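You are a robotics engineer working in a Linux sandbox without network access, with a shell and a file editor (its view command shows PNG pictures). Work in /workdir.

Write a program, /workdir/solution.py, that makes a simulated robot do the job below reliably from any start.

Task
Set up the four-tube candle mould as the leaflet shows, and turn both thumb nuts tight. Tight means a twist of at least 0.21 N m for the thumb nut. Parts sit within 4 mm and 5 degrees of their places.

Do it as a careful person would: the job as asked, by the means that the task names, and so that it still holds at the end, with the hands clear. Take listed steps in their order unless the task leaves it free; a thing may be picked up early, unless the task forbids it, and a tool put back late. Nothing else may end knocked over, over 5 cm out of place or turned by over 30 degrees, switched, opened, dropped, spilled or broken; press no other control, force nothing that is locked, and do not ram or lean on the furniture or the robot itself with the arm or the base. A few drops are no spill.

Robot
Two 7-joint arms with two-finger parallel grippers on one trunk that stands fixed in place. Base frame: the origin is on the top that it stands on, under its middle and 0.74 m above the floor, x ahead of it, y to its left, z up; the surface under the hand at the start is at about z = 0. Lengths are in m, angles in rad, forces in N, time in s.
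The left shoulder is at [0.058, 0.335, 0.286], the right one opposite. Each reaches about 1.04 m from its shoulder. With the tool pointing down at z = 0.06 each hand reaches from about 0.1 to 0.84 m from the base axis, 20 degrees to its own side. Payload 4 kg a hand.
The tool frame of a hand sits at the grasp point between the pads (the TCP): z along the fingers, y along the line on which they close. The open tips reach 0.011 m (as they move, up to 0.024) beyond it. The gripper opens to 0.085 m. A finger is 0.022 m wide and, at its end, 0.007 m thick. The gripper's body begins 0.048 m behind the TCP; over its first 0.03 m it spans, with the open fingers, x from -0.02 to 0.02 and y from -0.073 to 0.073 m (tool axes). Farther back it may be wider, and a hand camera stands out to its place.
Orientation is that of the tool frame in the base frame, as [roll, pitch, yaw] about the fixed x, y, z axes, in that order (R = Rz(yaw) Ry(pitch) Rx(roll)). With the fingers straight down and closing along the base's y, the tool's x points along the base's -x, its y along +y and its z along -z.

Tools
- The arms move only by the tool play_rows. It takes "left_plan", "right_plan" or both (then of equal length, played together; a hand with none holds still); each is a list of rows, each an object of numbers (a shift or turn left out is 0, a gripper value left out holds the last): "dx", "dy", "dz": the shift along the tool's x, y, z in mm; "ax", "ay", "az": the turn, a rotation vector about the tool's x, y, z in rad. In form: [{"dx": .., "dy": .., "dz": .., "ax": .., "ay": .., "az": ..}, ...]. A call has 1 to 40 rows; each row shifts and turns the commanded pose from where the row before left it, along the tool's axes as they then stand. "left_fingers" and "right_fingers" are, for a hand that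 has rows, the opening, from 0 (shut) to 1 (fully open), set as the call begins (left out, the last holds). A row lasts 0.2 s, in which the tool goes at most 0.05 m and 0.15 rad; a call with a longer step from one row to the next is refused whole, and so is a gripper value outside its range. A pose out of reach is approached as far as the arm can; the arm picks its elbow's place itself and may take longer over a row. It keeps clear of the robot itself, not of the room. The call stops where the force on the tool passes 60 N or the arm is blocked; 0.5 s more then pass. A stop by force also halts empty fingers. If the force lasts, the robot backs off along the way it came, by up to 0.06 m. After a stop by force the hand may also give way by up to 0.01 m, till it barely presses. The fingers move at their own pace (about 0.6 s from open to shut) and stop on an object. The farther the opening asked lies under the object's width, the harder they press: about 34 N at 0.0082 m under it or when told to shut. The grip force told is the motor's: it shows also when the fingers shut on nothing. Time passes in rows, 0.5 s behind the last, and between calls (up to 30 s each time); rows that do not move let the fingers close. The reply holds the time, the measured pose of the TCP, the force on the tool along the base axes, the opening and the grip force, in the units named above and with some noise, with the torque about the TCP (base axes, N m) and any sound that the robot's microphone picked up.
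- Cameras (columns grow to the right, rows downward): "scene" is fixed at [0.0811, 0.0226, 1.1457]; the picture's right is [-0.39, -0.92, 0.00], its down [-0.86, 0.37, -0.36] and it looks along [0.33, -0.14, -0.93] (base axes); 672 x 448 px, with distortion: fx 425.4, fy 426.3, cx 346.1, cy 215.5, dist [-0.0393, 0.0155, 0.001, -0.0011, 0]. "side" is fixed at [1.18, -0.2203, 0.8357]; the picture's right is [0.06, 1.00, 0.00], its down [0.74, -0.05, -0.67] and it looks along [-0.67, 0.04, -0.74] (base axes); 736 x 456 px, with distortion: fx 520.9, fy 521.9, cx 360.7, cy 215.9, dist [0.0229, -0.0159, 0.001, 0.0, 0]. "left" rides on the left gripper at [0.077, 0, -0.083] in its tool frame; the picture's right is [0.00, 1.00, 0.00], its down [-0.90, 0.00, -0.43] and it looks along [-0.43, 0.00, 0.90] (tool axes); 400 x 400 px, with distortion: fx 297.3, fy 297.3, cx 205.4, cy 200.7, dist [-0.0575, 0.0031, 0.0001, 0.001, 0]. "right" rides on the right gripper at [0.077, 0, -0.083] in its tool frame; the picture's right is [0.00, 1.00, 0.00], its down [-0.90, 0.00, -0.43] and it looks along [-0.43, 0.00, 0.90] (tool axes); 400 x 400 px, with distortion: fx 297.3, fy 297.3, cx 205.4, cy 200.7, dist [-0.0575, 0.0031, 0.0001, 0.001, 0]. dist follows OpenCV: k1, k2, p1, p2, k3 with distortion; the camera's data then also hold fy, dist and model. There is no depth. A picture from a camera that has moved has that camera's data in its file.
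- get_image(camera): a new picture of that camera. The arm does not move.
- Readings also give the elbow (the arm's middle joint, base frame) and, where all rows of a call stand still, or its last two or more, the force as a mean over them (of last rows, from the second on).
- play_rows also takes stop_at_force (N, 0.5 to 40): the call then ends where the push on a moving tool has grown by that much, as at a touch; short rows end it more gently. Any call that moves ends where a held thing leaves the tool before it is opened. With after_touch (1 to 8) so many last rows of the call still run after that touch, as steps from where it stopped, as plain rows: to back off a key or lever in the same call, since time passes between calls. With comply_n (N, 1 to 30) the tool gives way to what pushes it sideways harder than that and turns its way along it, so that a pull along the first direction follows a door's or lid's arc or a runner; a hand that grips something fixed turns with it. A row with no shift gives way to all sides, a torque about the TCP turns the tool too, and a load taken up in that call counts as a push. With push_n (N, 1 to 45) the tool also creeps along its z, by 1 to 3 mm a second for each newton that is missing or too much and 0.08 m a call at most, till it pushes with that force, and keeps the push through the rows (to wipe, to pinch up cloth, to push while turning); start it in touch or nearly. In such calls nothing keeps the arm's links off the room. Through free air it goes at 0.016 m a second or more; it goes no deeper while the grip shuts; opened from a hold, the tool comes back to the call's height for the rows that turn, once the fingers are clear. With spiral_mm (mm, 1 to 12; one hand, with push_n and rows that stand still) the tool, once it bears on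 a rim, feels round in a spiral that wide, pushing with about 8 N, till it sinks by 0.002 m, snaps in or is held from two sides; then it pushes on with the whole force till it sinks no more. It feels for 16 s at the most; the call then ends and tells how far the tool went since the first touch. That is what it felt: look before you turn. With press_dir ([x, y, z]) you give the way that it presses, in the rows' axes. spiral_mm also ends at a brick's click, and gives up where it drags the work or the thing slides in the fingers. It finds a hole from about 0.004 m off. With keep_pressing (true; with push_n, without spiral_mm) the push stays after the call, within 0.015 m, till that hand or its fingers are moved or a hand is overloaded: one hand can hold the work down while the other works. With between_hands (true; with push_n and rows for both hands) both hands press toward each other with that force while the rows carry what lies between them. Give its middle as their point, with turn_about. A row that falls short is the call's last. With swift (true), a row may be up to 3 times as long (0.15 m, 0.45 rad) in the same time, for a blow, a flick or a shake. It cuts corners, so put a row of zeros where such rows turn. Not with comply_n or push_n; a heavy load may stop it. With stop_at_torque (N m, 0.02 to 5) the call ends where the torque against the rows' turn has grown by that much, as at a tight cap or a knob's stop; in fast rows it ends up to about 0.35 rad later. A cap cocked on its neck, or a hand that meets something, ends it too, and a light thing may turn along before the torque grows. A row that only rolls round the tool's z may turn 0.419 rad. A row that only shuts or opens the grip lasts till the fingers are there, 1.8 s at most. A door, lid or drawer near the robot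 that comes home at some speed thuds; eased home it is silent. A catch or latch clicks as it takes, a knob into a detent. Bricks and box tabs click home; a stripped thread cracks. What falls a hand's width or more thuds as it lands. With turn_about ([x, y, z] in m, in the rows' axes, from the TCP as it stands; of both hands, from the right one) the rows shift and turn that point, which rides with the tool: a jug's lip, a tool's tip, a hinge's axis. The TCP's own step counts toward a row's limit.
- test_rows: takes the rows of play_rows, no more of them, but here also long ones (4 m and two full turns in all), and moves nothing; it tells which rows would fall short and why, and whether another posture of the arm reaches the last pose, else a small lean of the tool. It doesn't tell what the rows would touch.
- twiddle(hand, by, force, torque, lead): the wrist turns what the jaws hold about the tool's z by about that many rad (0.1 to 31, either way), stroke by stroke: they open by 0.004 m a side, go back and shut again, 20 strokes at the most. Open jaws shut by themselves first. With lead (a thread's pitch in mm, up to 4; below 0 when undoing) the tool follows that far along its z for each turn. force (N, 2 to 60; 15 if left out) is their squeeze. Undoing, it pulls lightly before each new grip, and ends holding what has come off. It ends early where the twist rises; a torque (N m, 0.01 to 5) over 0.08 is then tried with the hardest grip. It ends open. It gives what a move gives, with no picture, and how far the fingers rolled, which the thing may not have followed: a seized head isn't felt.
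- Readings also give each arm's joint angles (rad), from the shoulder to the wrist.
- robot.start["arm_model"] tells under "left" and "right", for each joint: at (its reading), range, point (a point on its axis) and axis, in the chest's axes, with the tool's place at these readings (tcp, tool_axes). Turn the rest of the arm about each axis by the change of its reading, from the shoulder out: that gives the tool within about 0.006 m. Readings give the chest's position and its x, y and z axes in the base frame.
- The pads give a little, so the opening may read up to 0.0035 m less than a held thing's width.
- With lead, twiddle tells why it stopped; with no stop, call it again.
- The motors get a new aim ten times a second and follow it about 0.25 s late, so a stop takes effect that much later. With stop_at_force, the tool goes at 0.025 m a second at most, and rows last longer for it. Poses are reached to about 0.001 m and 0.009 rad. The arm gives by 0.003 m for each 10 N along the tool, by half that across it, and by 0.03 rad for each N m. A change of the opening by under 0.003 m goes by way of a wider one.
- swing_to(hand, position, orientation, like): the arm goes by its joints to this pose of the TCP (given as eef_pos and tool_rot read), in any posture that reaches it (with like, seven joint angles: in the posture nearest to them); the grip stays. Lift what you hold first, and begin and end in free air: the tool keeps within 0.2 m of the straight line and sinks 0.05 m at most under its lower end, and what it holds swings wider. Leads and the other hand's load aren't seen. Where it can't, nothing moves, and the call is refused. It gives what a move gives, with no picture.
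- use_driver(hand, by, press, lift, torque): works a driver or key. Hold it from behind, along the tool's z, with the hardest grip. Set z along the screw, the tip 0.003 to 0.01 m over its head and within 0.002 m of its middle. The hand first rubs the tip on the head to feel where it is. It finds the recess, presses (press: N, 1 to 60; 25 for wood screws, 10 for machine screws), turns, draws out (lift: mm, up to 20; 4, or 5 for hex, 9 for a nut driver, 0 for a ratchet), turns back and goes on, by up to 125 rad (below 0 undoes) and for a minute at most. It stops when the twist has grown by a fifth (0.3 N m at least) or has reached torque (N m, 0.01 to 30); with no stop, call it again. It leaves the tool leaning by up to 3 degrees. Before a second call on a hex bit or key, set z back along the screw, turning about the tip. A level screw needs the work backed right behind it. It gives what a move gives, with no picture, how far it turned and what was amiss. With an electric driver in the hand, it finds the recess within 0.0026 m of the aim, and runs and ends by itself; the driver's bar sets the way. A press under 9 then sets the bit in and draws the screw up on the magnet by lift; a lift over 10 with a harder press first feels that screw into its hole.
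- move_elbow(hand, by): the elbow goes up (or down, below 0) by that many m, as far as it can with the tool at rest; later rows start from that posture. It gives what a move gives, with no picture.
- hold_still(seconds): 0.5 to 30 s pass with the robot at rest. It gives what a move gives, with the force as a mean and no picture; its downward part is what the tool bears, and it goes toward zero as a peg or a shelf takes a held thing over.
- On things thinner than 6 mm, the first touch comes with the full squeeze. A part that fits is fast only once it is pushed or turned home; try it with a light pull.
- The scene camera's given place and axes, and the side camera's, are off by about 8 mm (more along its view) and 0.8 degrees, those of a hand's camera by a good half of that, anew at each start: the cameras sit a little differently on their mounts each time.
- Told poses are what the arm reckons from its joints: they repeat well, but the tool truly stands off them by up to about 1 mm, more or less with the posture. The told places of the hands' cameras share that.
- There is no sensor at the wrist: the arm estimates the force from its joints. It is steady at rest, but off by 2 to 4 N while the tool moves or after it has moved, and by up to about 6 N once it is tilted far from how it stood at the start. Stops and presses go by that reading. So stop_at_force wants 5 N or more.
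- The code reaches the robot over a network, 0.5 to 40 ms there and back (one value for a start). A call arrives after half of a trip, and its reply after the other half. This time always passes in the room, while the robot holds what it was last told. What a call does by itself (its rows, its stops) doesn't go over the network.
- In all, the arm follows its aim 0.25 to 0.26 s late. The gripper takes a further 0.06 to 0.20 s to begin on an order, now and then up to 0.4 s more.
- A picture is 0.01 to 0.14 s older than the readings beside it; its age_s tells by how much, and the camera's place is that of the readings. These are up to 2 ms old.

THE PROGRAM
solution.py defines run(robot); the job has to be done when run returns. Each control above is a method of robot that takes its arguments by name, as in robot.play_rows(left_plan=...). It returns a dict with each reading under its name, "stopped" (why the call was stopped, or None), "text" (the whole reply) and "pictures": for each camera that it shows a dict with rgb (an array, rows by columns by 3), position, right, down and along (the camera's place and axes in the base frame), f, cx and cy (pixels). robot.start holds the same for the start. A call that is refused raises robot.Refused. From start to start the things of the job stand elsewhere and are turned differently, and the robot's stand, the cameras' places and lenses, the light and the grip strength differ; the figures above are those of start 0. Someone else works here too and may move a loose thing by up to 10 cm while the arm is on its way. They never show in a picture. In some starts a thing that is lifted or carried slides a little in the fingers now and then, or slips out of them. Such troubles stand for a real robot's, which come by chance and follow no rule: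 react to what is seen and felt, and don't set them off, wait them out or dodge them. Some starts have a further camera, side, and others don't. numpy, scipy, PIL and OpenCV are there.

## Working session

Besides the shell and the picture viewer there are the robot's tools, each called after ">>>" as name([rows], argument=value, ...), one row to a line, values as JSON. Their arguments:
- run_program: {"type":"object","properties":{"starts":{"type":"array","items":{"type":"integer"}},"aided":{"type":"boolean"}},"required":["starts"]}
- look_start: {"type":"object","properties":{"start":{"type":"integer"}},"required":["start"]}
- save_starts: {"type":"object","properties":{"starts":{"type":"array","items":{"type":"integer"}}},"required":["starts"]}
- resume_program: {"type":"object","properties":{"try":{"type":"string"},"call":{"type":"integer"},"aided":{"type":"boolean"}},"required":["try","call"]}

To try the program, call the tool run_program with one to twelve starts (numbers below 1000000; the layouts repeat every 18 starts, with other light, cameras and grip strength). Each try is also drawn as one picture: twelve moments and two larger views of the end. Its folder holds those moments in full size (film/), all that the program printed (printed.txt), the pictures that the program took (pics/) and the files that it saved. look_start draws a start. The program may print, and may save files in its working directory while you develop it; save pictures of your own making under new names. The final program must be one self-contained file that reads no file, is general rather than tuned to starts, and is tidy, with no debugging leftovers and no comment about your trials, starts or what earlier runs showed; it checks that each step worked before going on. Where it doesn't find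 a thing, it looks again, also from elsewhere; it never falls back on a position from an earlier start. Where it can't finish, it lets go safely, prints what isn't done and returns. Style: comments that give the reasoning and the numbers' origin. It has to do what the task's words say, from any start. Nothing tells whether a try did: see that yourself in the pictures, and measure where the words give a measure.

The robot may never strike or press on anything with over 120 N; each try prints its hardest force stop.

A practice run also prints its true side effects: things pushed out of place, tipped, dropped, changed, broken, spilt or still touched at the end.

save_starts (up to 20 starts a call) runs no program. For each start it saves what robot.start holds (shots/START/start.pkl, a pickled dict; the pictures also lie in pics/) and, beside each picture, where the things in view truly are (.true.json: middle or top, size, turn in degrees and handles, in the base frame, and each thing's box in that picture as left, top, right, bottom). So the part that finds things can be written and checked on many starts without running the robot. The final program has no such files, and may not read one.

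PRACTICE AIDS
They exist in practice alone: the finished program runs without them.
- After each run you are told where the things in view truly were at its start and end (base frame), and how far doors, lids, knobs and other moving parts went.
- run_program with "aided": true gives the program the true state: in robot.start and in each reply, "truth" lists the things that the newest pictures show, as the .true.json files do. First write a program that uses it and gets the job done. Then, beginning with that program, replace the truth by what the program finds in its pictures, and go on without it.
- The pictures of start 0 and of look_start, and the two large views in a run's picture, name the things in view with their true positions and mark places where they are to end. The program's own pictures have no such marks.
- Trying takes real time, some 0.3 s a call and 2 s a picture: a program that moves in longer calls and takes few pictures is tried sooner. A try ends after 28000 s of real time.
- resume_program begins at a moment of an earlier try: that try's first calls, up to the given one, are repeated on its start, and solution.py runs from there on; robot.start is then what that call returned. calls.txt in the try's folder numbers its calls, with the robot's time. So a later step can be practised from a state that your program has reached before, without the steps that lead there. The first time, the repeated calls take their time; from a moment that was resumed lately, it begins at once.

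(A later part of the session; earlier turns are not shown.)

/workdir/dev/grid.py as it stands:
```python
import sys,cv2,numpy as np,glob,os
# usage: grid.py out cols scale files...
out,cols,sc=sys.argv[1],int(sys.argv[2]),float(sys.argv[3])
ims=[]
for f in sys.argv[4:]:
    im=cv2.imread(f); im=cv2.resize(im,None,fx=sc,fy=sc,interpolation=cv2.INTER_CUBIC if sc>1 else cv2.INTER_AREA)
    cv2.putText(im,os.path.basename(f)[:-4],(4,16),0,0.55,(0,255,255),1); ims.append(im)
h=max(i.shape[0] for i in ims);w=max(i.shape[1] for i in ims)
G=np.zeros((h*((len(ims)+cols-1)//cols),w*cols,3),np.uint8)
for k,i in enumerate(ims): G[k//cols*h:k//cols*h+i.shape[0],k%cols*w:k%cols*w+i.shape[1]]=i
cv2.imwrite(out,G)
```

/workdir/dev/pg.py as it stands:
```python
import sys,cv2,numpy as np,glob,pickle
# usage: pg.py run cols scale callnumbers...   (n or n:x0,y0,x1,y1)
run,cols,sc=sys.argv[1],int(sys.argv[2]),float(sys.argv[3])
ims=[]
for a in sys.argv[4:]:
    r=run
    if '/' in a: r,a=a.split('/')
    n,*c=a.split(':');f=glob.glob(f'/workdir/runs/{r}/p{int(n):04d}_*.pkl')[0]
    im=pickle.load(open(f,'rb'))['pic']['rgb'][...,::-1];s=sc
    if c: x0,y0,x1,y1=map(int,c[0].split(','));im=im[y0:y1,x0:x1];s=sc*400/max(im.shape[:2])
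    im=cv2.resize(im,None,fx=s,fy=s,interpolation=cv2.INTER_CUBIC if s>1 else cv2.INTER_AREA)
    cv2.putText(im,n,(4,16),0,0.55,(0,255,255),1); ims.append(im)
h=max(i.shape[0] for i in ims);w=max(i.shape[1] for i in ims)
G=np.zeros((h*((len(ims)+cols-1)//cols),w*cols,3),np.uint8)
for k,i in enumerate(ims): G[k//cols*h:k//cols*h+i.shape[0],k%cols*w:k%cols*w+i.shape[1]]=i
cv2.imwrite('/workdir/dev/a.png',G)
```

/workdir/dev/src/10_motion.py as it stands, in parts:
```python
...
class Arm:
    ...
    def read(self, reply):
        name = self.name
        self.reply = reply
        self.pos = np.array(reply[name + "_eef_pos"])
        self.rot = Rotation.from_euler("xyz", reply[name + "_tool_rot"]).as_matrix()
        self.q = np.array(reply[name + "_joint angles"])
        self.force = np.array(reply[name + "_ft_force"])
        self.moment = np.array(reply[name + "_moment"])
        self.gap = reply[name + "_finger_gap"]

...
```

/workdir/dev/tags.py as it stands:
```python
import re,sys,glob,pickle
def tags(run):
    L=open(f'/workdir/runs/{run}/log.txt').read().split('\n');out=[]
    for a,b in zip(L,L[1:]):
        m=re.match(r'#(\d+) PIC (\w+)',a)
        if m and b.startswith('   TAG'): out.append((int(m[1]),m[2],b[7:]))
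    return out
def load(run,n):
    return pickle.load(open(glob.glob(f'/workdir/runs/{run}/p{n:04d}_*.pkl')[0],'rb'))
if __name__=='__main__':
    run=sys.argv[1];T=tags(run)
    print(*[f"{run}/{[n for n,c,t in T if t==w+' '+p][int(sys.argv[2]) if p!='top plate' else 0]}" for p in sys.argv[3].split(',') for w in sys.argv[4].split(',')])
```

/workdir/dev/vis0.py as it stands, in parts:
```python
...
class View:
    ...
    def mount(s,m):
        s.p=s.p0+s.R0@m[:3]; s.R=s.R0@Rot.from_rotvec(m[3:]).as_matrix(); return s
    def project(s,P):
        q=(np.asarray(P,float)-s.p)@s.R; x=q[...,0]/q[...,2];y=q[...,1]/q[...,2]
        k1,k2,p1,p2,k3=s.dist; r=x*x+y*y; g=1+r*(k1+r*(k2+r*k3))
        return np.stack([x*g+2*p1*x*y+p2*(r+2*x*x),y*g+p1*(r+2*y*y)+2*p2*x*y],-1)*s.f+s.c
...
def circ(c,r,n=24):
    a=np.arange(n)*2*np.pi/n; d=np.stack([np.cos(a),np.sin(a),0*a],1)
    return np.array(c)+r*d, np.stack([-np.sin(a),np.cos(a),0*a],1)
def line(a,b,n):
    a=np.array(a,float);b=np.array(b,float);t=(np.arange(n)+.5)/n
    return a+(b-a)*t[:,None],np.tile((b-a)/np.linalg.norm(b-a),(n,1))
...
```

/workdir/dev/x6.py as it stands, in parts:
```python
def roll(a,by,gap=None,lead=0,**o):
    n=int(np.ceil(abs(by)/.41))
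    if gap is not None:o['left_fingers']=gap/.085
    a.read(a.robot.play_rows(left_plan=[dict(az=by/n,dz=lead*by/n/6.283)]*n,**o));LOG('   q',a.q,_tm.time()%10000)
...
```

```bash
cd /workdir; python3 - <<'EOF'
import pickle,numpy as np
for s in [103]+list(range(120,138))+[139]:
    S=pickle.load(open(f'/workdir/shots/{s}/start.pkl','rb'));print(s,np.round(S['right_eef_pos'],2),np.round(S['right_joint angles'],1),np.round(S['left_joint angles'],1)[[0,1,2,6]],len(S['pictures']))
EOF
python3 dev/pg.py 012_start110 3 1.3 012_start100/92 55 94 012_start100/94:330,60,570,300 57:330,60,570,300 96:330,60,570,300
```

```text
103 [ 0.38 -0.25  0.34] [ 2.2 -0.5  1.3  1.7  0.5  1.6  2.3] [ 0.1  0.4 -0.6  2.4] 4
120 [ 0.49 -0.24  0.28] [-0.5  0.6 -1.1  1.5  0.5  1.4  2.4] [-0.1  0.6 -0.8  2.5] 4
121 [ 0.46 -0.28  0.29] [-0.6  0.4 -1.   1.6  0.4  1.3  2.7] [ 0.1  0.3 -0.6  2.5] 4
122 [ 0.29 -0.59  0.32] [-0.9  0.1 -0.   1.7  0.   1.3 -2.3] [ 0.   0.3 -0.5  2.6] 4
123 [ 0.39 -0.67  0.33] [-0.6  0.4  0.3  1.3 -0.1  1.5 -2.2] [ 0.1  0.4 -0.6  2.4] 4
124 [ 0.52 -0.26  0.27] [-0.5  0.7 -1.2  1.4  0.6  1.5  2.4] [-0.1  0.4 -0.8  2.5] 4
125 [ 0.41 -0.65  0.32] [-0.3  0.5  0.8  1.3 -0.3  1.5 -2.1] [-0.3  0.4 -0.8  2.6] 4
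126 [ 0.49 -0.23  0.31] [-0.4  0.5 -1.1  1.4  0.5  1.5  2.5] [-0.1  0.3 -0.7  2.5] 4
127 [ 0.46 -0.29  0.3 ] [ 2.3 -0.6  1.6  1.7  0.6  1.5  2.4] [-0.1  0.3 -0.7  2.5] 4
128 [ 0.48 -0.25  0.32] [-0.5  0.5 -1.2  1.5  0.5  1.5  2.5] [ 0.1  0.3 -0.4  2.6] 4
129 [ 0.39 -0.67  0.3 ] [-0.5  0.4  0.4  1.4 -0.2  1.4 -2.2] [-0.3  0.5 -1.   2.5] 4
130 [ 0.47 -0.26  0.31] [-0.6  0.6 -1.3  1.5  0.6  1.5  2.4] [-0.5  0.4 -1.2  2.5] 4
131 [ 0.41 -0.65  0.3 ] [-0.6  0.4  0.3  1.4 -0.1  1.4 -2.3] [-0.4  0.5 -0.8  2.6] 4
132 [ 0.48 -0.25  0.31] [-0.5  0.5 -1.2  1.5  0.5  1.5  2.5] [ 0.   0.3 -0.5  2.6] 4
133 [ 0.39 -0.67  0.32] [-0.5  0.4  0.4  1.3 -0.2  1.4 -2.2] [-0.1  0.4 -0.7  2.4] 4
134 [ 0.51 -0.3   0.31] [-0.6  0.6 -1.2  1.4  0.5  1.5  2.6] [-0.   0.4 -0.7  2.5] 4
135 [ 0.27 -0.6   0.36] [-0.9  0.1  0.   1.6  0.   1.4 -2.2] [ 0.2  0.4 -0.6  2.4] 4
136 [ 0.41 -0.65  0.29] [-0.5  0.4  0.3  1.4 -0.1  1.4 -2.3] [-0.4  0.3 -1.   2.5] 4
137 [ 0.49 -0.24  0.31] [-0.5  0.5 -1.1  1.5  0.5  1.4  2.5] [ 0.   0.3 -0.6  2.5] 4
139 [ 0.39 -0.24  0.33] [ 2.2 -0.5  1.4  1.7  0.5  1.5  2.3] [ 0.   0.3 -0.6  2.6] 4
```

View /workdir/dev/a.png

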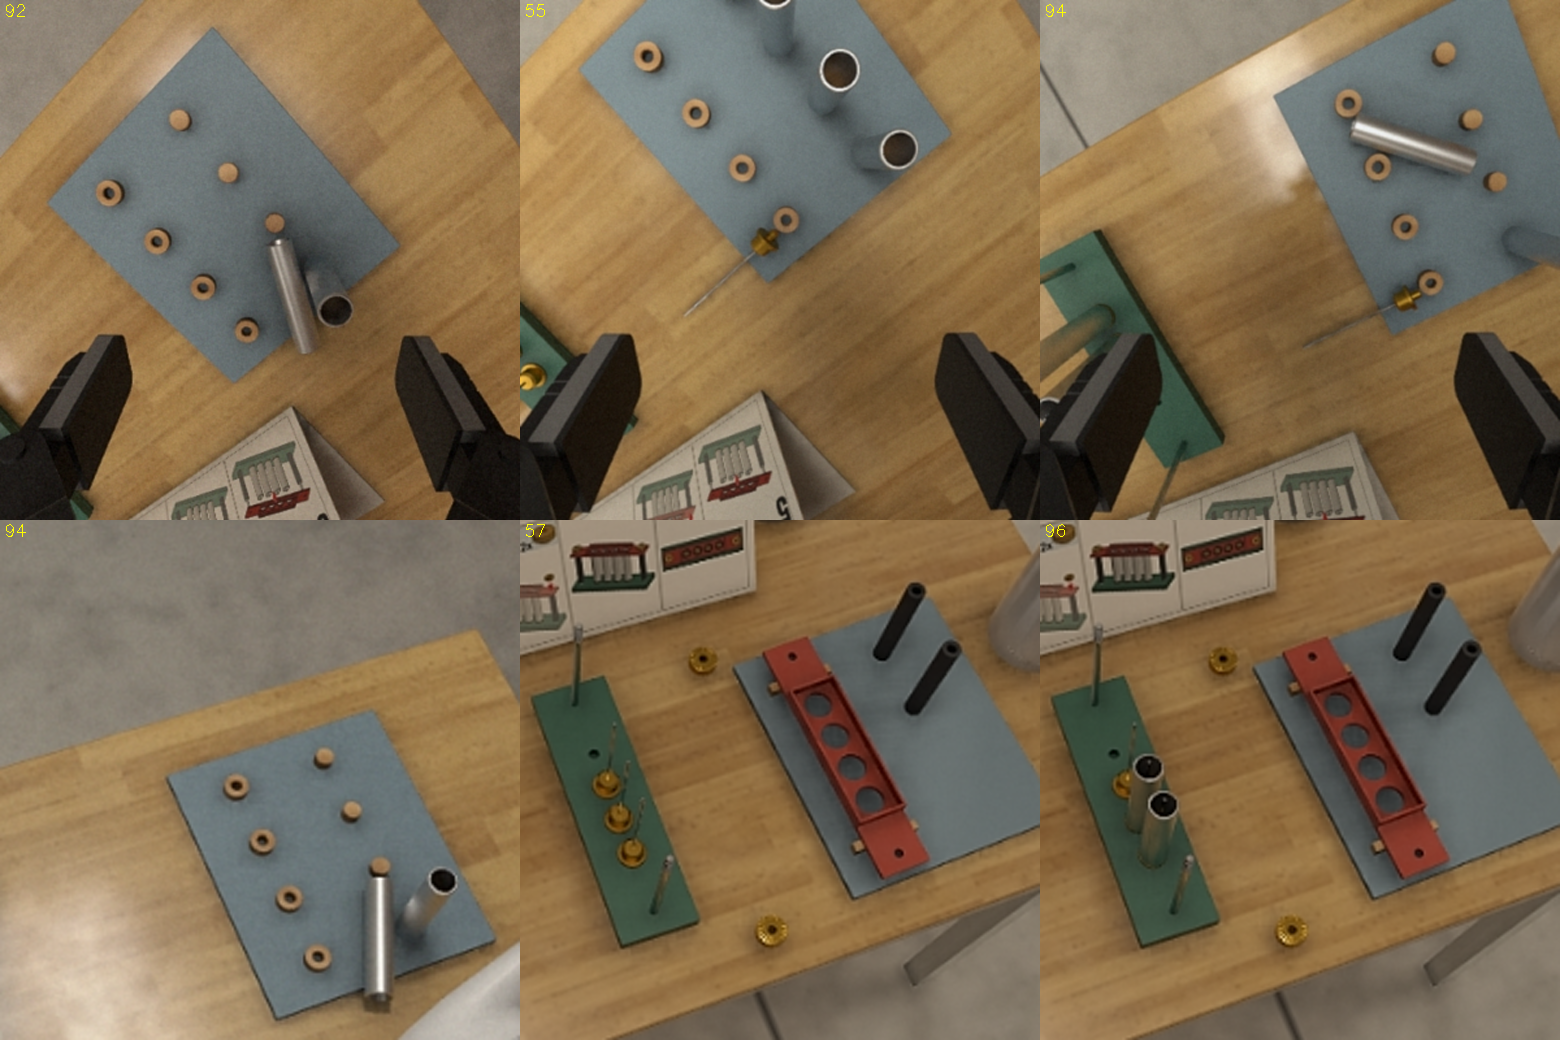

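```bash
cd /workdir; python3 dev/grid.py dev/a.png 2 1.05 shots/135/pics/000_side.png shots/135/pics/000_scene.png shots/103/pics/000_side.png shots/122/pics/000_side.png; python3 - <<'EOF'
import pickle,numpy as np,glob
for s in list(range(18))+[103]+list(range(120,138))+[139]:
    S=pickle.load(open(f'/workdir/shots/{s}/start.pkl','rb'));p=S['pictures']['scene'];print(s,np.round(p['position'],2),p['rgb'].shape[:2],round(p['f']),end=' | ')
EOF
```

```text
0 [0.08 0.02 1.15] (448, 672) 425 | 1 [0.66 0.25 1.06] (448, 672) 561 | 2 [0.84 0.1  1.01] (448, 672) 471 | 3 [0.73 0.06 1.05] (448, 672) 491 | 4 [ 0.48 -0.21  1.22] (448, 672) 595 | 5 [ 0.43 -0.03  1.06] (448, 672) 430 | 6 [ 0.13 -0.09  1.18] (448, 672) 527 | 7 [ 0.23 -0.02  1.22] (448, 672) 474 | 8 [ 0.42 -0.02  1.12] (448, 672) 408 | 9 [0.43 0.04 1.06] (448, 672) 346 | 10 [0.71 0.3  1.39] (448, 672) 595 | 11 [0.23 0.06 1.22] (448, 672) 421 | 12 [ 0.61 -0.18  1.06] (448, 672) 410 | 13 [ 0.45 -0.06  1.11] (448, 672) 478 | 14 [0.71 0.22 1.03] (448, 672) 572 | 15 [ 0.12 -0.2   1.2 ] (448, 672) 595 | 16 [ 0.3  -0.19  1.22] (448, 672) 426 | 17 [0.69 0.18 1.14] (448, 672) 595 | 103 [0.6  0.22 1.08] (448, 672) 426 | 120 [0.68 0.12 1.06] (448, 672) 595 | 121 [ 0.34 -0.11  1.09] (448, 672) 462 | 122 [ 0.24 -0.15  1.15] (448, 672) 553 | 123 [ 0.16 -0.37  1.17] (448, 672) 595 | 124 [ 0.52 -0.18  1.44] (448, 672) 595 | 125 [ 0.04 -0.06  1.15] (448, 672) 468 | 126 [0.48 0.36 0.98] (448, 672) 382 | 127 [0.5  0.32 1.06] (448, 672) 396 | 128 [0.96 0.25 1.32] (448, 672) 595 | 129 [ 0.17 -0.22  1.18] (448, 672) 595 | 130 [0.43 0.03 1.09] (448, 672) 398 | 131 [ 0.29 -0.15  1.21] (448, 672) 412 | 132 [0.26 0.02 1.02] (448, 672) 382 | 133 [0.07 0.1  1.17] (448, 672) 353 | 134 [0.68 0.4  1.41] (448, 672) 595 | 135 [ 0.55 -0.21  1.15] (448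, 672) 297 | 136 [ 0.29 -0.26  1.2 ] (448, 672) 595 | 137 [0.9  0.34 1.37] (448, 672) 595 | 139 [0.68 0.34 1.41] (448, 672) 595 | 
```

View /workdir/dev/a.png

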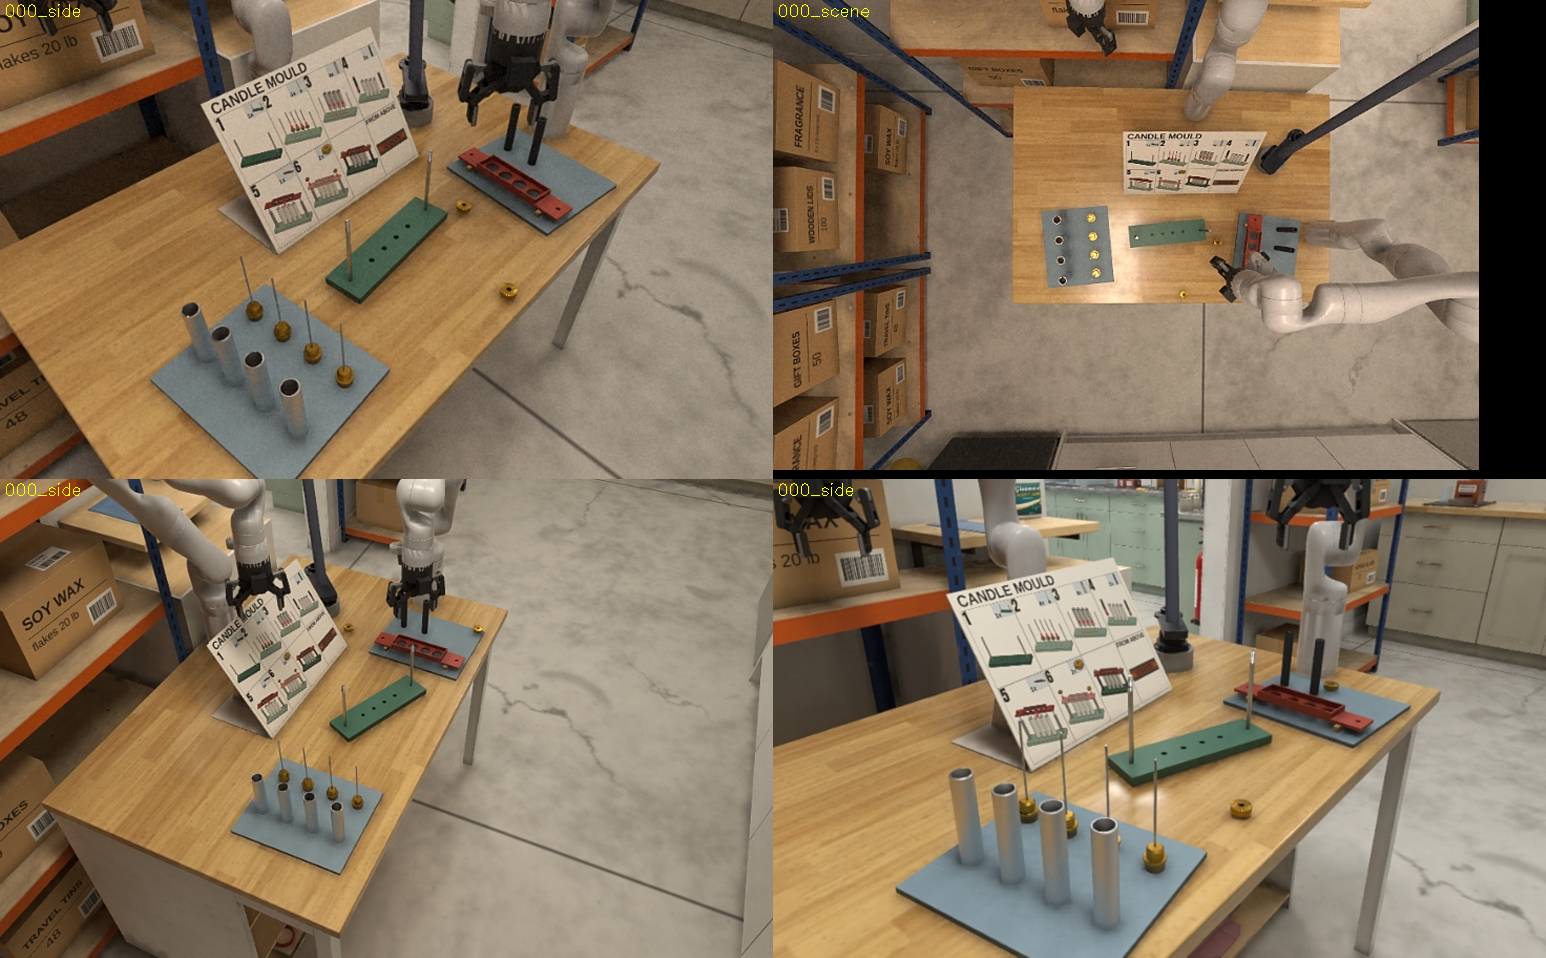

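```bash
cd /workdir/dev; cat > t7.py <<'EOF'
from vis0 import *
import glob
from tags import tags,load
def Rz(a): return Rot.from_rotvec([0,0,a]).as_matrix()
S={}
def samp(v,P,k):
    u=v.project(P);h,w=v.rgb.shape[:2];ok=(u[:,0]>3)&(u[:,0]<w-4)&(u[:,1]>3)&(u[:,1]<(225 if w==400 else h-4))
    if ok.sum()<len(P)*.6:return
    c=np.median(v.rgb[u[ok,1].round().astype(int),u[ok,0].round().astype(int)],0)+6.
    S.setdefault(k,[]).append([np.log(c[0]/c[1]),np.log(c[2]/c[1]),c[1]-6,c[0]-c[1],c[2]-c[1]])
def do(v,T,fine):
    for t in T:
        c=np.array(t['centre']);R=Rz(np.radians(t['yaw']));n=t['name'];z=t['foot_top_z'][0];c[2]=z
        if n=='mould base':
            samp(v,c+np.array([[x,y,.019] for x in(-.1,-.085,.085,.1) for y in(-.015,.015)])@R.T,'green')
            samp(v,c+np.array([[x,y,0] for x in(-.1,0,.1) for y in(-.08,.08)])@R.T,'wood')
        if n=='tube board': samp(v,c+np.array([[x,y,.009] for x in(-.09,0,.09) for y in(-.066,0,.066)])@R.T,'blue')
        if n=='mould leaflet': samp(v,c+np.array([[x,0,.13] for x in np.linspace(-.18,.18,15)])@R.T,'leaf')
        if not fine: continue
        if n=='top plate': samp(v,c+np.array([[x,y,.006] for x in(-.1,.1) for y in(-.015,0,.015)])@R.T,'red')
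        if n=='thumb nut': samp(v,circ(c+[0,0,.015],.008)[0],'nut')
        if n=='wick pin' and z>.0105: samp(v,circ(c+[0,0,.017],.007)[0],'pin')
        if n=='spacer sleeve' and z<.012: samp(v,line(c+[0,0,.02],c+[0,0,.1],8)[0],'black')
for f in glob.glob('../shots/*/start.pkl'):
    s=pickle.load(open(f,'rb'))
    for c,p in s['pictures'].items(): do(View(p),json.load(open(f[:-9]+f'pics/000_{c}.true.json'))['things'],c in('left','right'))
for r in glob.glob('../runs/011*'):
    for n,c,t in tags(r[8:]):
        if t.split()[0] in('cal','hover'): d=load(r[8:],n);do(View(d['pic']),d['truth'],1)
np.set_printoptions(precision=2)
im=np.full((900,700,3),255,np.uint8)
for (k,v),col in zip(sorted(S.items()),[(0,0,0),(255,0,0),(0,160,0),(160,160,160),(0,200,255),(200,0,200),(0,0,255),(40,100,160)]):
    v=np.array(v);print(k,len(v),*[np.percentile(v[:,i],[2,50,98]) for i in range(5)])
    for a in v: cv2.circle(im,(int(280+a[0]*300),int(120-a[1]*300)),2,col,-1)
for g in np.arange(-2.5,1.6,.5):
    cv2.line(im,(int(280+g*300),0),(int(280+g*300),900),(220,220,220) if g else (0,0,0));cv2.line(im,(0,int(120-g*300)),(700,int(120-g*300)),(220,220,220) if g else (0,0,0))
cv2.imwrite('a.png',im)
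EOF
export OMP_NUM_THREADS=1; python3 t7.py
```

```text
black 11 [-0.01  0.03  0.09] [-0.09 -0.06 -0.01] [25.  41.5 46. ] [-0.4  1.5  5.1] [-4.5 -2.5 -0.6]
blue 46 [-0.13 -0.08 -0.04] [-0.05  0.02  0.04] [106.3  120.75 145.65] [-16.05 -10.    -4.45] [-5.2  2.   5.1]
green 138 [-0.35 -0.23 -0.02] [-0.25 -0.18 -0.12] [ 73.46 100.25 135.67] [-32.26 -22.25  -1.98] [-23.26 -17.5  -11.24]
leaf 42 [-0.06  0.04  0.11] [-0.23 -0.15 -0.09] [ 85.46 128.   180.24] [-7.36  7.5  21.54] [-26.18 -18.   -14.  ]
nut 66 [0.1  0.3  0.36] [-1.24 -1.04 -0.37] [ 79.45 109.5  220.9 ] [22.15 38.   56.  ] [-113.25  -71.5   -46.35]
pin 65 [0.13 0.29 0.37] [-1.24 -1.   -0.66] [ 48.56  78.   122.  ] [15.78 26.   42.  ] [-82.16 -53.   -36.28]
red 2 [0.69 0.74 0.78] [-0.26 -0.22 -0.18] [71.71 76.75 81.79] [86.62 89.5  92.38] [-17.92 -16.   -14.08]
wood 160 [0.11 0.23 0.3 ] [-0.53 -0.42 -0.16] [110.18 137.25 204.91] [21.59 36.5  48.  ] [-60.82 -48.   -29.  ]
```

View /workdir/dev/a.png

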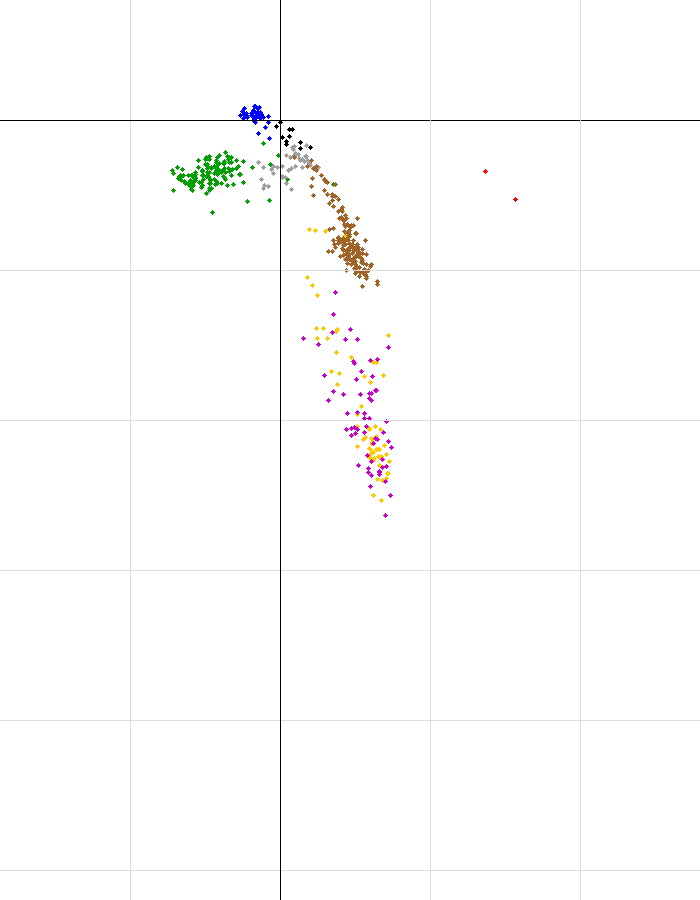

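```bash
cd /workdir/dev; mv src/10_motion.py old_motion.py; cat > src/00_geometry.py <<'EOF'
import cv2
import numpy as np
from scipy.spatial.transform import Rotation

UP = np.array([0.0, 0.0, 1.0])


def turn(rotvec):
    return cv2.Rodrigues(np.asarray(rotvec, float))[0]


def turn_of(matrix):
    return Rotation.from_matrix(matrix).as_rotvec()


def about_z(angle):
    return turn(UP * angle)


def heading(vector):
    return float(np.arctan2(vector[1], vector[0]))


def wrap(angle, period=2 * np.pi):
    return (angle + period / 2) % period - period / 2


def norm(vector):
    return float(np.linalg.norm(vector))


def unit(vector):
    return vector / (np.linalg.norm(vector, axis=-1, keepdims=True) + 1e-12)


def at(xy, z):
    return np.array([xy[0], xy[1], z], float)


def apart(a, b):
    return float(np.hypot(a[0] - b[0], a[1] - b[1]))


def onto(a, b):
    axis = np.cross(a, b)
    return turn(unit(axis) * np.arctan2(norm(axis), a @ b))


class Pose:
    def __init__(self, pos, rot=np.eye(3)):
        self.pos, self.rot = np.array(pos, float), rot

    def __call__(self, points):
        return np.asarray(points) @ self.rot.T + self.pos

    def __matmul__(self, other):
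        return Pose(self(other.pos), self.rot @ other.rot)

    def inverse(self):
        return Pose(-self.pos @ self.rot, self.rot.T)

    def shifted(self, by):
        return Pose(self.pos + by, self.rot)

    def at_height(self, z):
        return Pose(at(self.pos, z), self.rot)

    def nudged(self, by):
        return Pose(self.pos + by[:3], turn(by[3:]) @ self.rot)

    @property
    def axis(self):
        return self.rot[:, 2]

    @property
    def tilt(self):
        return float(np.arccos(np.clip(self.rot[2, 2], -1, 1)))

    @property
    def yaw(self):
        return heading(self.rot[:, 0])


def circle(radius, z, x=0.0, n=36):
    angle = np.arange(n) * 2 * np.pi / n
    return np.stack([x + radius * np.cos(angle), radius * np.sin(angle), np.full(n, z)], 1)


def drum(radius, low, high, x=0.0):
    return np.vstack([circle(radius, low, x), circle(radius, high, x)])


def box(xs, ys, zs):
    return np.array([[x, y, z] for x in xs for y in ys for z in zs], float)


EOF
cat > src/20_vision.py <<'EOF'
class View:
    def __init__(self, picture, mount=np.zeros(6)):
        self.lens = np.array([[picture["f"], 0, picture["cx"]],
                              [0, picture.get("fy", picture["f"]), picture["cy"]], [0, 0, 1.0]])
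        self.dist = np.array(picture.get("dist", np.zeros(5)), float)
        axes = np.array([picture["right"], picture["down"], picture["along"]]).T
        self.told = Pose(picture["position"], Rotation.from_matrix(axes).as_matrix())
        self.remount(mount)
        self.rgb = cv2.GaussianBlur(np.asarray(picture["rgb"], np.float32), (0, 0), 0.6) + 6
        self.covered = np.zeros(self.rgb.shape[:2], np.uint8)
        red, green, blue = np.moveaxis(self.rgb, 2, 0)
        r, b = np.log(red / green), np.log(blue / green)
        light = 0.3 * red + 0.59 * green + 0.11 * blue
        self.maps = {
            "green": np.clip(np.minimum(-r - 0.55 * b, 0.1 - r) / 0.2 - 0.3, 0, 1),
            "red": np.clip((r + 0.55 * b) / 0.4 - 0.1, 0, 1),
            "blue": np.clip(np.minimum(b + 0.12, 0.04 - r) / 0.12, 0, 1),
            "brass": np.clip(np.minimum(-b - 1.6 * r, -2 * b - 0.5) / 0.24 - 0.35, 0, 1),
            "black": np.clip((95 - self.rgb.max(2)) / 35, 0, 1),
            "light": light / 50,
            "dark": -light / 50,
        }

    def remount(self, mount):
        self.camera = self.told @ Pose(mount[:3], turn(mount[3:]))
        return self

    def project(self, points):
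        local = (np.asarray(points) - self.camera.pos) @ self.camera.rot
        depth = np.maximum(local[..., 2], 1e-3)
        x, y = local[..., 0] / depth, local[..., 1] / depth
        k1, k2, p1, p2, k3 = self.dist
        rr = np.minimum(x * x + y * y, 1.5)
        gain = 1 + rr * (k1 + rr * (k2 + rr * k3)) + 2 * np.clip(p1 * y + p2 * x, -0.01, 0.01)
        return np.stack([x * gain + p2 * rr, y * gain + p1 * rr], -1) * np.diag(self.lens)[:2] + self.lens[:2, 2]

    def ray(self, pixels):
        pixels = np.asarray(pixels, float)
        flat = cv2.undistortPoints(pixels.reshape(-1, 1, 2), self.lens, self.dist).reshape(pixels.shape)
        return unit(np.concatenate([flat, np.ones_like(flat[..., :1])], -1) @ self.camera.rot.T)

    def on_level(self, pixels, z):
        ray = self.ray(pixels)
        return self.camera.pos + ray * (z - self.camera.pos[2]) / np.minimum(ray[..., 2:], -0.05)

    def sample(self, image, pixels):
        grid = np.asarray(pixels, np.float32)
        flat = grid.reshape(-1, grid.shape[-2], 2)
        values = cv2.remap(image, flat, None, cv2.INTER_LINEAR, borderMode=cv2.BORDER_REPLICATE)
        return values.reshape(grid.shape[:-1] + image.shape[2:])

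    def shadow(self, solids):
        mask = np.zeros_like(self.covered)
        for solid in solids:
            hull = cv2.convexHull(np.clip(self.project(solid), -8000, 8000).round().astype(np.int32))
            cv2.fillConvexPoly(mask, hull, 1)
        return cv2.dilate(mask, np.ones((5, 5), np.uint8))

    def shows(self, pixels, hidden=0):
        height, width = self.covered.shape
        u, v = np.moveaxis(np.asarray(pixels).round().astype(int), -1, 0)
        inside = (u > 2) & (u < width - 3) & (v > 2) & (v < height - 3)
        return inside & ((self.covered | hidden)[v.clip(0, height - 1), u.clip(0, width - 1)] == 0)

    def outline(self, pose, solid):
        pixels = self.project(pose(solid)).astype(np.float32)
        hull = cv2.convexHull(pixels, clockwise=True, returnPoints=False)[:, 0]
        hull = np.append(hull, hull[0])
        way = np.append(0, np.cumsum(np.linalg.norm(np.diff(pixels[hull], axis=0), axis=1)))
        marks = np.linspace(0, way[-1], int(np.clip(way[-1] / 3, 24, 200)), endpoint=False)
        return np.stack([np.interp(marks, way, coordinate) for coordinate in solid[hull].T], 1)

    def match(self, pose, loop, name, reach, hidden=0):
        pixels = self.project(pose(loop))
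        along = unit(np.roll(pixels, -1, 0) - np.roll(pixels, 1, 0))
        outward = np.stack([-along[:, 1], along[:, 0]], 1)
        steps = np.arange(-reach - 1.5, reach + 1.6, 0.25)
        profile = self.sample(self.maps[name], pixels[:, None] + outward[:, None] * steps[:, None])
        fall, steps = profile[:, :-8] - profile[:, 8:], steps[4:-4]
        rows, best = np.arange(len(loop)), fall[:, 2:-2].argmax(1) + 2
        before, peak, after = fall[rows, best - 2], fall[rows, best], fall[rows, best + 2]
        offset = steps[best] + np.clip(0.25 * (before - after) / np.minimum(before + after - 2 * peak, -1e-6), -0.5, 0.5)
        shown = self.shows(pixels, hidden)
        good = shown & (peak > 0.15)
        return loop[good], (pixels + outward * offset[:, None])[good], outward[good], int(shown.sum())

    def patches(self, name, z):
        mask = ((self.maps[name] > 0.5) & (self.covered == 0)).astype(np.uint8)
        mask = cv2.morphologyEx(mask, cv2.MORPH_CLOSE, np.ones((3, 3), np.uint8))
        found = []
        for contour in cv2.findContours(mask, cv2.RETR_EXTERNAL, cv2.CHAIN_APPROX_NONE)[0]:
            if len(contour) >= 10:
                flat = self.on_level(contour[:, 0], z)[:, :2].astype(np.float32)
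                middle, (length, width), angle = cv2.minAreaRect(flat)
                if length < width:
                    length, width, angle = width, length, angle + 90
                found.append((cv2.contourArea(flat), length, width, Pose(at(middle, z), about_z(np.radians(angle)))))
        return sorted(found, key=lambda patch: -patch[0])


def solve(residuals, x, slack, scale):
    for _ in range(2):
        now = residuals(x)
        jacobian = np.stack([(residuals(x + step) - now) * 1e3 for step in np.diag(slack) * 1e-3], 1)
        change = np.zeros(len(x))
        for _ in range(5):
            weight = 1 / (scale ** 2 + (now + jacobian @ change) ** 2 / 4)
            normal = jacobian.T @ (jacobian * weight[:, None]) + np.eye(len(x))
            change = -np.linalg.solve(normal, jacobian.T @ (weight * now) + x / slack)
        x = x + change * slack
    return x


def fit(views, edges, pose, slack, reaches, solids=(), mount=None):
    slack = np.maximum(slack, 1e-7)
    x = np.zeros(len(slack))

    def residuals(x):
        moved = pose.nudged(x[:6])
        if mount is not None:
            mount[:] = x[6:]
            for view in views:
                view.remount(mount)
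        return np.concatenate([((view.project(moved(points)) - found) * outward).sum(1)
                               for view, points, found, outward, _ in matches])

    for reach in reaches:
        now, matches = pose.nudged(x[:6]), []
        for view in views:
            hidden = view.shadow(solids)
            matches += [(view, *view.match(now, loop, name, reach, hidden)) for loop, name in edges(view, now, reach < 2.5)]
        x = solve(residuals, x, slack, max(0.3, reach / 5))
        misses = residuals(x)
    return pose.nudged(x[:6]), (abs(misses) < 1.2).sum() / max(sum(match[-1] for match in matches), 16)


EOF
cat > lib.py <<'EOF'
import glob as _g,pickle,json,sys,os
_d=os.path.dirname(os.path.abspath(__file__))
for _f in sorted(_g.glob(_d+'/src/*.py')): exec(compile(open(_f).read(),_f,'exec'))
from tags import tags,load
import glob
np.set_printoptions(precision=2,suppress=True,linewidth=200)
def tool_of(d,h): return Pose(d['last'][h+'_eef_pos'],Rotation.from_euler('xyz',d['last'][h+'_tool_rot']).as_matrix())
def show(v,loops=(),sc=2,crop=None,mask=None):
    im=np.clip(v.rgb-6,0,255).astype(np.uint8)[...,::-1].copy();o=np.zeros(2)
    if mask is not None: im[cv2.morphologyEx(mask,cv2.MORPH_GRADIENT,np.ones((2,2),np.uint8))>0]=(255,0,255)
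    if crop is not None:
        c,r=crop;o=np.round(c)-r;im=cv2.getRectSubPix(im,(2*r+1,2*r+1),tuple(map(float,np.round(c))))
    im=cv2.resize(im,None,fx=sc,fy=sc,interpolation=cv2.INTER_CUBIC)
    for P,col in zip(loops,[(0,255,255),(255,0,0),(0,0,255),(0,255,0)]*20):
        for u in v.project(P)-o:
            if abs(u).max()<3000: cv2.circle(im,tuple(np.round((u+.5)*sc-.5).astype(int).tolist()),1,col,-1)
    return im
def sheet(ims,cols,f='a.png'):
    h=max(i.shape[0] for i in ims);w=max(i.shape[1] for i in ims)
    G=np.zeros((h*((len(ims)+cols-1)//cols),w*cols,3),np.uint8)
    for k,i in enumerate(ims): G[k//cols*h:k//cols*h+i.shape[0],k%cols*w:k%cols*w+i.shape[1]]=i if i.ndim==3 else i[...,None]
    cv2.imwrite(_d+'/'+f,G)
EOF
cat > t8.py <<'EOF'
from lib import *
def fingers(gap):
    tip=np.interp(gap,[0,.025,.051,.085],[.024,.0234,.0202,.011]);g=gap/2
    one=[box((-.011,.011),(g,g+.008),(tip-.06,tip)),box((-.011,.011),(g,g+.015),(tip-.06,tip-.017)),box((-.02,.018),(g,g+.045),(-.075,tip-.047))]
    return one+[s*[1,-1,1] for s in one]
SLAB=box((-.14,.14),(-.04,.04),(0,.019));HOLES=(-.057,-.019,.019,.057)
def hv(d,h,m=np.zeros(6)):
    v=View(d['pic'],m);T=tool_of(d,h);v.covered=v.shadow([T(s) for s in fingers(d['last'][h+'_finger_gap'])])
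    r,g,b=np.moveaxis(v.rgb,2,0);v.maps['lin']=(g-r)/40;return v
def mk(mode):
    def edges(v,p,fine):
        o=v.outline(p,SLAB)
        if not fine: return [(o,'green')]
        H=[(circle(.0053,.019,x,16),'dark') for x in HOLES] if mode[-1]=='h' else []
        return [(o,mode.split()[0])]+H
    return edges
def calib(run,h,mode):
    D=[load(run,n) for n,c,t in tags(run) if c==h and t=='cal']
    if not D: return
    V=[hv(d,h) for d in D];p=V[0].patches('green',.017)[0][3].at_height(0);m=np.zeros(6)
    S=[p(drum(.006,.019,.164,x)) for x in(-.118,.118)]
    p,q=fit(V,mk(mode),p,[.01,.01,.0003,.002,.002,.05]+[.005]*3+[.01]*3,(18,12,8,5,3,2,1.5),S,m)
    return D,V,p,q,m
if __name__=='__main__':
  M={}
  for run in sorted(os.path.basename(r) for r in glob.glob('../runs/011*')):
    for h in('right','left'):
      for mode in('lin h','dark h'):
        r=calib(run,h,mode)
        if not r: continue
        D,V,p,q,m=r;b=[t for t in D[0]['truth'] if t['name']=='mould base'][0];M[run,h,mode]=(m,p.pos,p.rot)
        sd=np.array([fit([v],mk(mode),p,[.01,.01,0,0,0,.05],(2,1.5))[0].pos-p.pos for v in V]).std(0)[:2]
        print(run[4:],h[0],mode,round(q,2),np.round(m*1e3,1),np.round((p.pos-at(b['centre'],0))*1e3,1),round(np.degrees(wrap(p.yaw-np.radians(b['yaw']),np.pi)),2),sd*1e3)
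  pickle.dump(M,open('cal11.pkl','wb'))
  r='011_start8';T=tags(r);m=M[r,'right','lin h'][0]
  V=[hv(load(r,n),'right',m) for n in(7,35,44,113)]
  sheet([show(v,sc=1,mask=v.covered) for v in V]+[(v.maps[k]*255).astype(np.uint8) for v,k in zip(V,('green','brass','brass','blue'))],4)
EOF
export OMP_NUM_THREADS=1; time python3 t8.py
```

```text
start0 r lin h 1.0 [ 2.2  1.2 -1.7 -3.2  2.3 15.9] [ 0.7  0.4 -0.4] -1.09 [0.05 0.04]
start0 r dark h 0.82 [ 2.4  1.4 -1.4 -2.6  2.2 12.2] [ 0.7  0.4 -0.2] -0.89 [0.08 0.04]
start0 l lin h 0.66 [  2.6  -4.3  -6.4 -21.1  -6.9  25.6] [1.7 0.  4.7] -1.82 [0.1  0.45]
start0 l dark h 0.66 [  1.4  -2.5  -0.8 -15.6  -1.3  -5.9] [ 1.7 -0.   0.1] 0.04 [0.14 0.09]
start1 r lin h 0.98 [  1.6  -1.5 -12.4   3.8  -6.   39.4] [-0.1 -0.1  0.5] -2.82 [0.12 0.19]
start1 r dark h 0.86 [  1.1  -1.7 -10.8   3.8  -1.4   1.4] [-0.  -0.1 -0.1] -0.61 [0.07 0.06]
start1 l lin h 0.65 [ 1.7  3.   3.2 -5.3 -0.6  4.9] [0.3 0.  3.3] -0.6 [0.16 0.2 ]
start1 l dark h 0.62 [ 3.   3.4  7.9 -3.4 -5.   9.1] [0.5 0.4 0.1] -0.87 [0.68 0.25]
start10 r lin h 1.0 [  2.4   7.2   5.6   2.   -2.9 -12.4] [ 0.2 -1.1 -0.8] 0.89 [0.08 0.03]
start10 r dark h 0.83 [ 2.4  7.1  6.2  1.9 -3.6 -7.7] [ 0.2 -1.1 -0.8] 0.61 [0.07 0.03]
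start14 r lin h 0.92 [-3.5 -1.5  7.  -6.9  0.5  9.5] [-0.4 -0.1 -0. ] -0.75 [0.04 0.02]
start14 r dark h 0.82 [-3.2 -1.8  7.1 -7.4 -0.4 11.8] [-0.3 -0.1  0.4] -0.92 [0.04 0.04]
start16 r lin h 0.87 [-1.7  4.6  6.7 -8.5  3.8 -3.1] [ 0.1  0.1 -0. ] -0.19 [0.05 0.03]
start16 r dark h 0.88 [-1.8  4.3  7.9 -8.8  3.3  3.2] [ 0.1  0.1 -0.6] -0.59 [0.05 0.07]
start16 l lin h 0.69 [-3.   2.7  2.9  1.6 -3.6 25.6] [-0.6 -1.4  0.1] -1.81 [0.23 0.07]
start16 l dark h 0.55 [-2.4  3.1  3.5  2.7 -3.   8. ] [-0.4 -1.3  0. ] -0.84 [0.21 0.12]
start3 r lin h 1.0 [-1.4  1.   2.  -3.4  5.5  4.4] [ 0.2 -0.3 -0.7] 0.43 [0.05 0.08]
start3 r dark h 0.83 [-1.2  1.1  2.5 -3.1  4.5  8.8] [ 0.2 -0.3 -0.5] 0.16 [0.08 0.09]
start3 l lin h 0.63 [  4.6   0.8 -12.5  -4.8   0.5  -4.9] [-0.9 -0.2  5.3] 0.82 [0.31 0.33]
start3 l dark h 0.63 [ 4.4  0.4 -5.3 -3.9  1.3 -6.5] [-0.9 -0.3 -0.7] 0.91 [0.08 0.13]
start7 r lin h 0.92 [1.1 3.4 6.6 0.9 3.1 3.8] [-0.4 -0.2  0.1] 0.06 [0.02 0.03]
start7 r dark h 0.83 [ 1.1  3.   6.9  0.   2.1 11.4] [-0.4 -0.2  0.3] -0.4 [0.02 0.02]
start8 r lin h 0.88 [-6.9 -4.8 -1.1 -4.1  1.2 -8.9] [ 0.1 -0.3 -0.2] -0.1 [0.05 0.04]
start8 r dark h 0.93 [-6.9 -5.3 -0.4 -5.2  0.9 -7.4] [ 0.1 -0.3 -0.3] -0.19 [0.07 0.07]
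start8 l lin h 0.75 [  1.7  -0.1  -5.1 -10.8  -6.1  24.1] [-0.   0.8 -1.5] -1.48 [0.09 0.11]
start8 l dark h 0.66 [  1.8  -0.3  -3.5 -10.9  -6.8  27.1] [-0.   1.  -2.3] -1.67 [0.78 0.67]
real	0m4.982s
user	0m4.846s
sys	0m0.128s
```

View /workdir/dev/a.png

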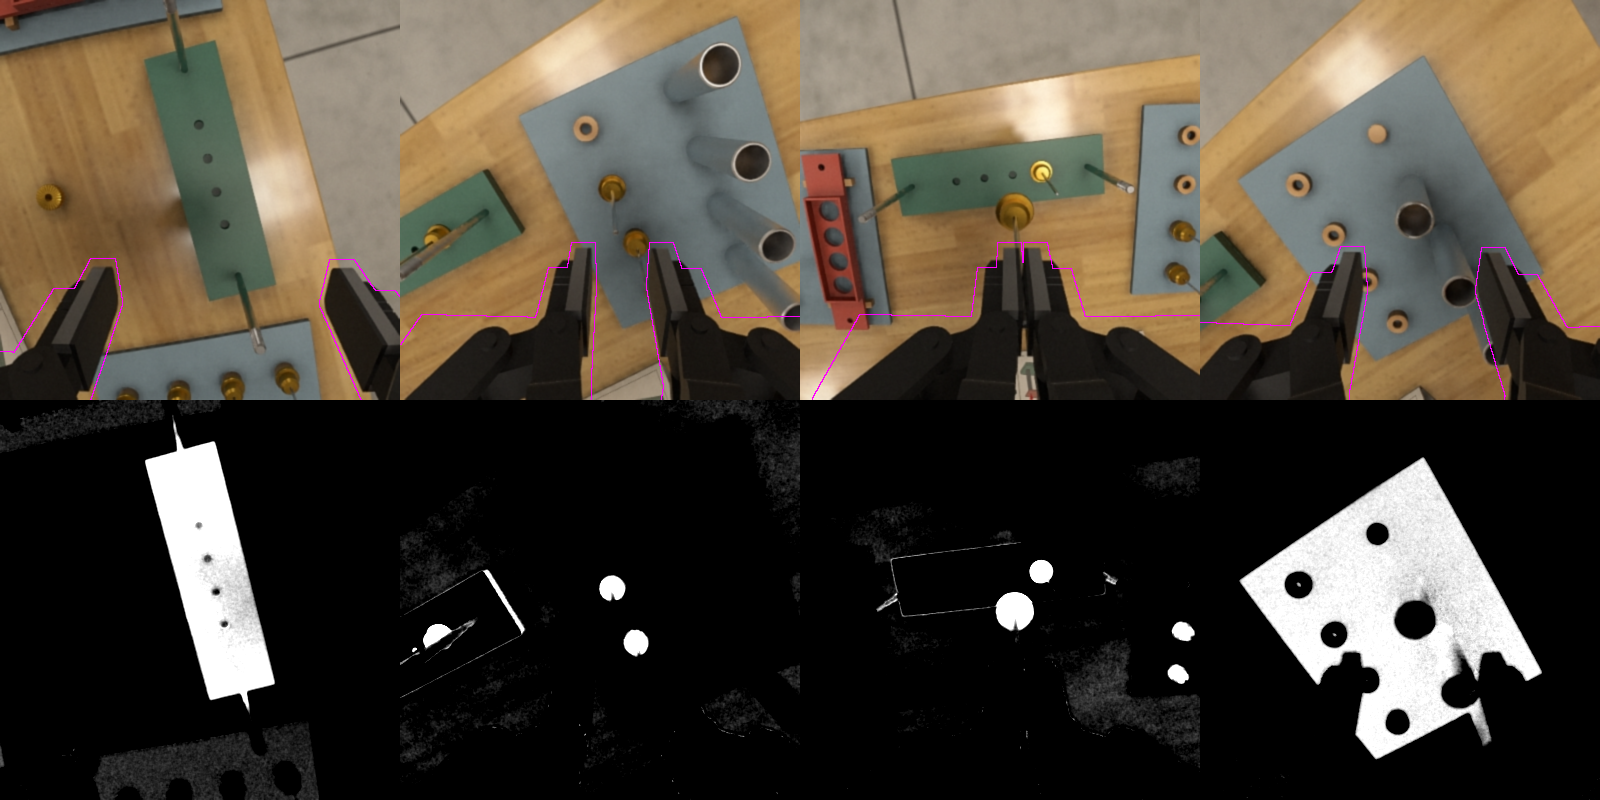

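```bash
cd /workdir/dev; sed -i 's/np.clip(np.minimum(-b - 1.6 \* r, -2 \* b - 0.5) \/ 0.24 - 0.35, 0, 1)/np.clip(np.min([-b - 1.6 * r, -2 * b - 0.5, 4 * r], 0) \/ 0.24 - 0.35, 0, 1)/' src/20_vision.py
sed -i 's/\[.01,.01,.0003,.002,.002,.05\]+\[.005\]\*3+\[.01\]\*3/[.01,.01,0,0,0,.0003]+[.005]*3+[.01]*3/; s/    S=\[p(drum(.006,.019,.164,x)) for x in(-.118,.118)\]/    p.rot=about_z(np.radians([t for t in D[0]["truth"] if t["name"]=="mould base"][0]["yaw"]));S=[p(drum(.006,.019,.164,x)) for x in(-.118,.118)]+[p(drum(.016,.019,.145,x)) for x in HOLES if h=="left"]/' t8.py; export OMP_NUM_THREADS=1; python3 t8.py | grep lin
cat > t9.py <<'EOF'
from t8 import *
M=pickle.load(open('cal11.pkl','rb'))
def tp(t): return Pose(at(t['centre'],t['foot_top_z'][0]),about_z(np.radians(t['yaw'])))
def get(run,tag,k=0):
    n,h=[(n,c) for n,c,t in tags(run) if t==tag][k];d=load(run,n);v=hv(d,h,M[run,h,'lin h'][0]);name=tag.split(' ',1)[1]
    T=[t for t in d['truth'] if t['name']==name];t=min(T,key=lambda t:norm(np.array(t['centre'])-tool_of(d,h).pos));return v,tp(t),d
if __name__=='__main__':
  L={'wick pin':[circle(.0145,.010),circle(.0145,.014),circle(.0105,.014),circle(.0085,.03)],'mould tube':[circle(.0135,.12),circle(.012,.12),circle(.0135,0)],'spacer sleeve':[circle(.0095,.117),circle(.0055,.117),circle(.0095,0)],
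  'thumb nut':[circle(.015,.015),circle(.004,.015),circle(.015,0)],'top plate':[np.vstack([circle(.0146,.006,x) for x in HOLES]),np.vstack([circle(.0146,0,x) for x in HOLES]),box((-.08,.08),(-.026,.026),(.018,))]}
  ims=[]
  for run,tag,r in(('0','held wick pin',30),('3','close wick pin',30),('0','held mould tube',50),('3','hover mould tube',30),('0','held spacer sleeve',40),('0','held thumb nut',50),('1','close thumb nut',36),('0','held top plate',110)):
    v,p,d=get('011_start'+run,tag);l=[p(x) for x in L[tag.split(' ',1)[1]]];c=v.project(l[0].mean(0))-([0,110] if r>100 else 0);ims.append(show(v,l,190/r,(c,r)))
  sheet(ims,4)
EOF
python3 t9.py
```

```text
start0 r lin h 1.0 [ 2.4  1.4 -2.  -2.4  3.9 -3.4] [ 0.7  0.4 -0. ] -0.0 [0.05 0.09]
start0 l lin h 0.82 [  2.1  -3.5  -1.6 -18.1  -2.9  -5.7] [1.7 0.1 0. ] -0.0 [0.65 1.27]
start1 r lin h 0.95 [  1.6  -1.7 -12.    3.7  -1.6  -9.3] [-0.1 -0.   0. ] -0.01 [0.21 0.26]
start1 l lin h 0.9 [  2.7  -0.7   6.  -13.2  -3.   -5.8] [0.8 0.6 0. ] -0.01 [0.61 0.71]
start10 r lin h 1.0 [ 2.4  7.5  4.9  2.4 -4.8  3.1] [ 0.2 -1.  -0. ] 0.0 [0.17 0.08]
start14 r lin h 0.92 [-3.6 -1.5  6.9 -6.8  2.1 -3.3] [-0.4 -0.1 -0. ] -0.01 [0.06 0.09]
start16 r lin h 0.87 [-1.7  4.7  6.7 -8.2  4.3 -6.3] [ 0.1  0.1 -0. ] -0.0 [0.06 0.03]
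start16 l lin h 0.99 [-2.9  3.2  3.   2.7 -0.8 -5.9] [-0.6 -1.4 -0. ] -0.01 [0.31 0.11]
start3 r lin h 1.0 [-1.4  1.3  1.5 -2.6  4.8 11.9] [ 0.2 -0.3 -0. ] 0.0 [0.15 0.08]
start3 l lin h 0.81 [ 4.1  1.1 -7.  -3.1  0.5  9.2] [-1.  -0.3  0. ] 0.01 [1.32 0.95]
start7 r lin h 0.92 [1.1 3.3 6.7 0.7 3.  4.9] [-0.5 -0.2  0. ] -0.0 [0.02 0.03]
start8 r lin h 0.88 [ -6.9  -4.7  -1.4  -4.    1.2 -10.6] [ 0.1 -0.3 -0. ] -0.0 [0.08 0.02]
start8 l lin h 0.98 [ 1.6  0.4 -6.2 -9.5 -3.3 -2.1] [ 0.1  0.8 -0. ] 0.0 [0.3  0.06]
```

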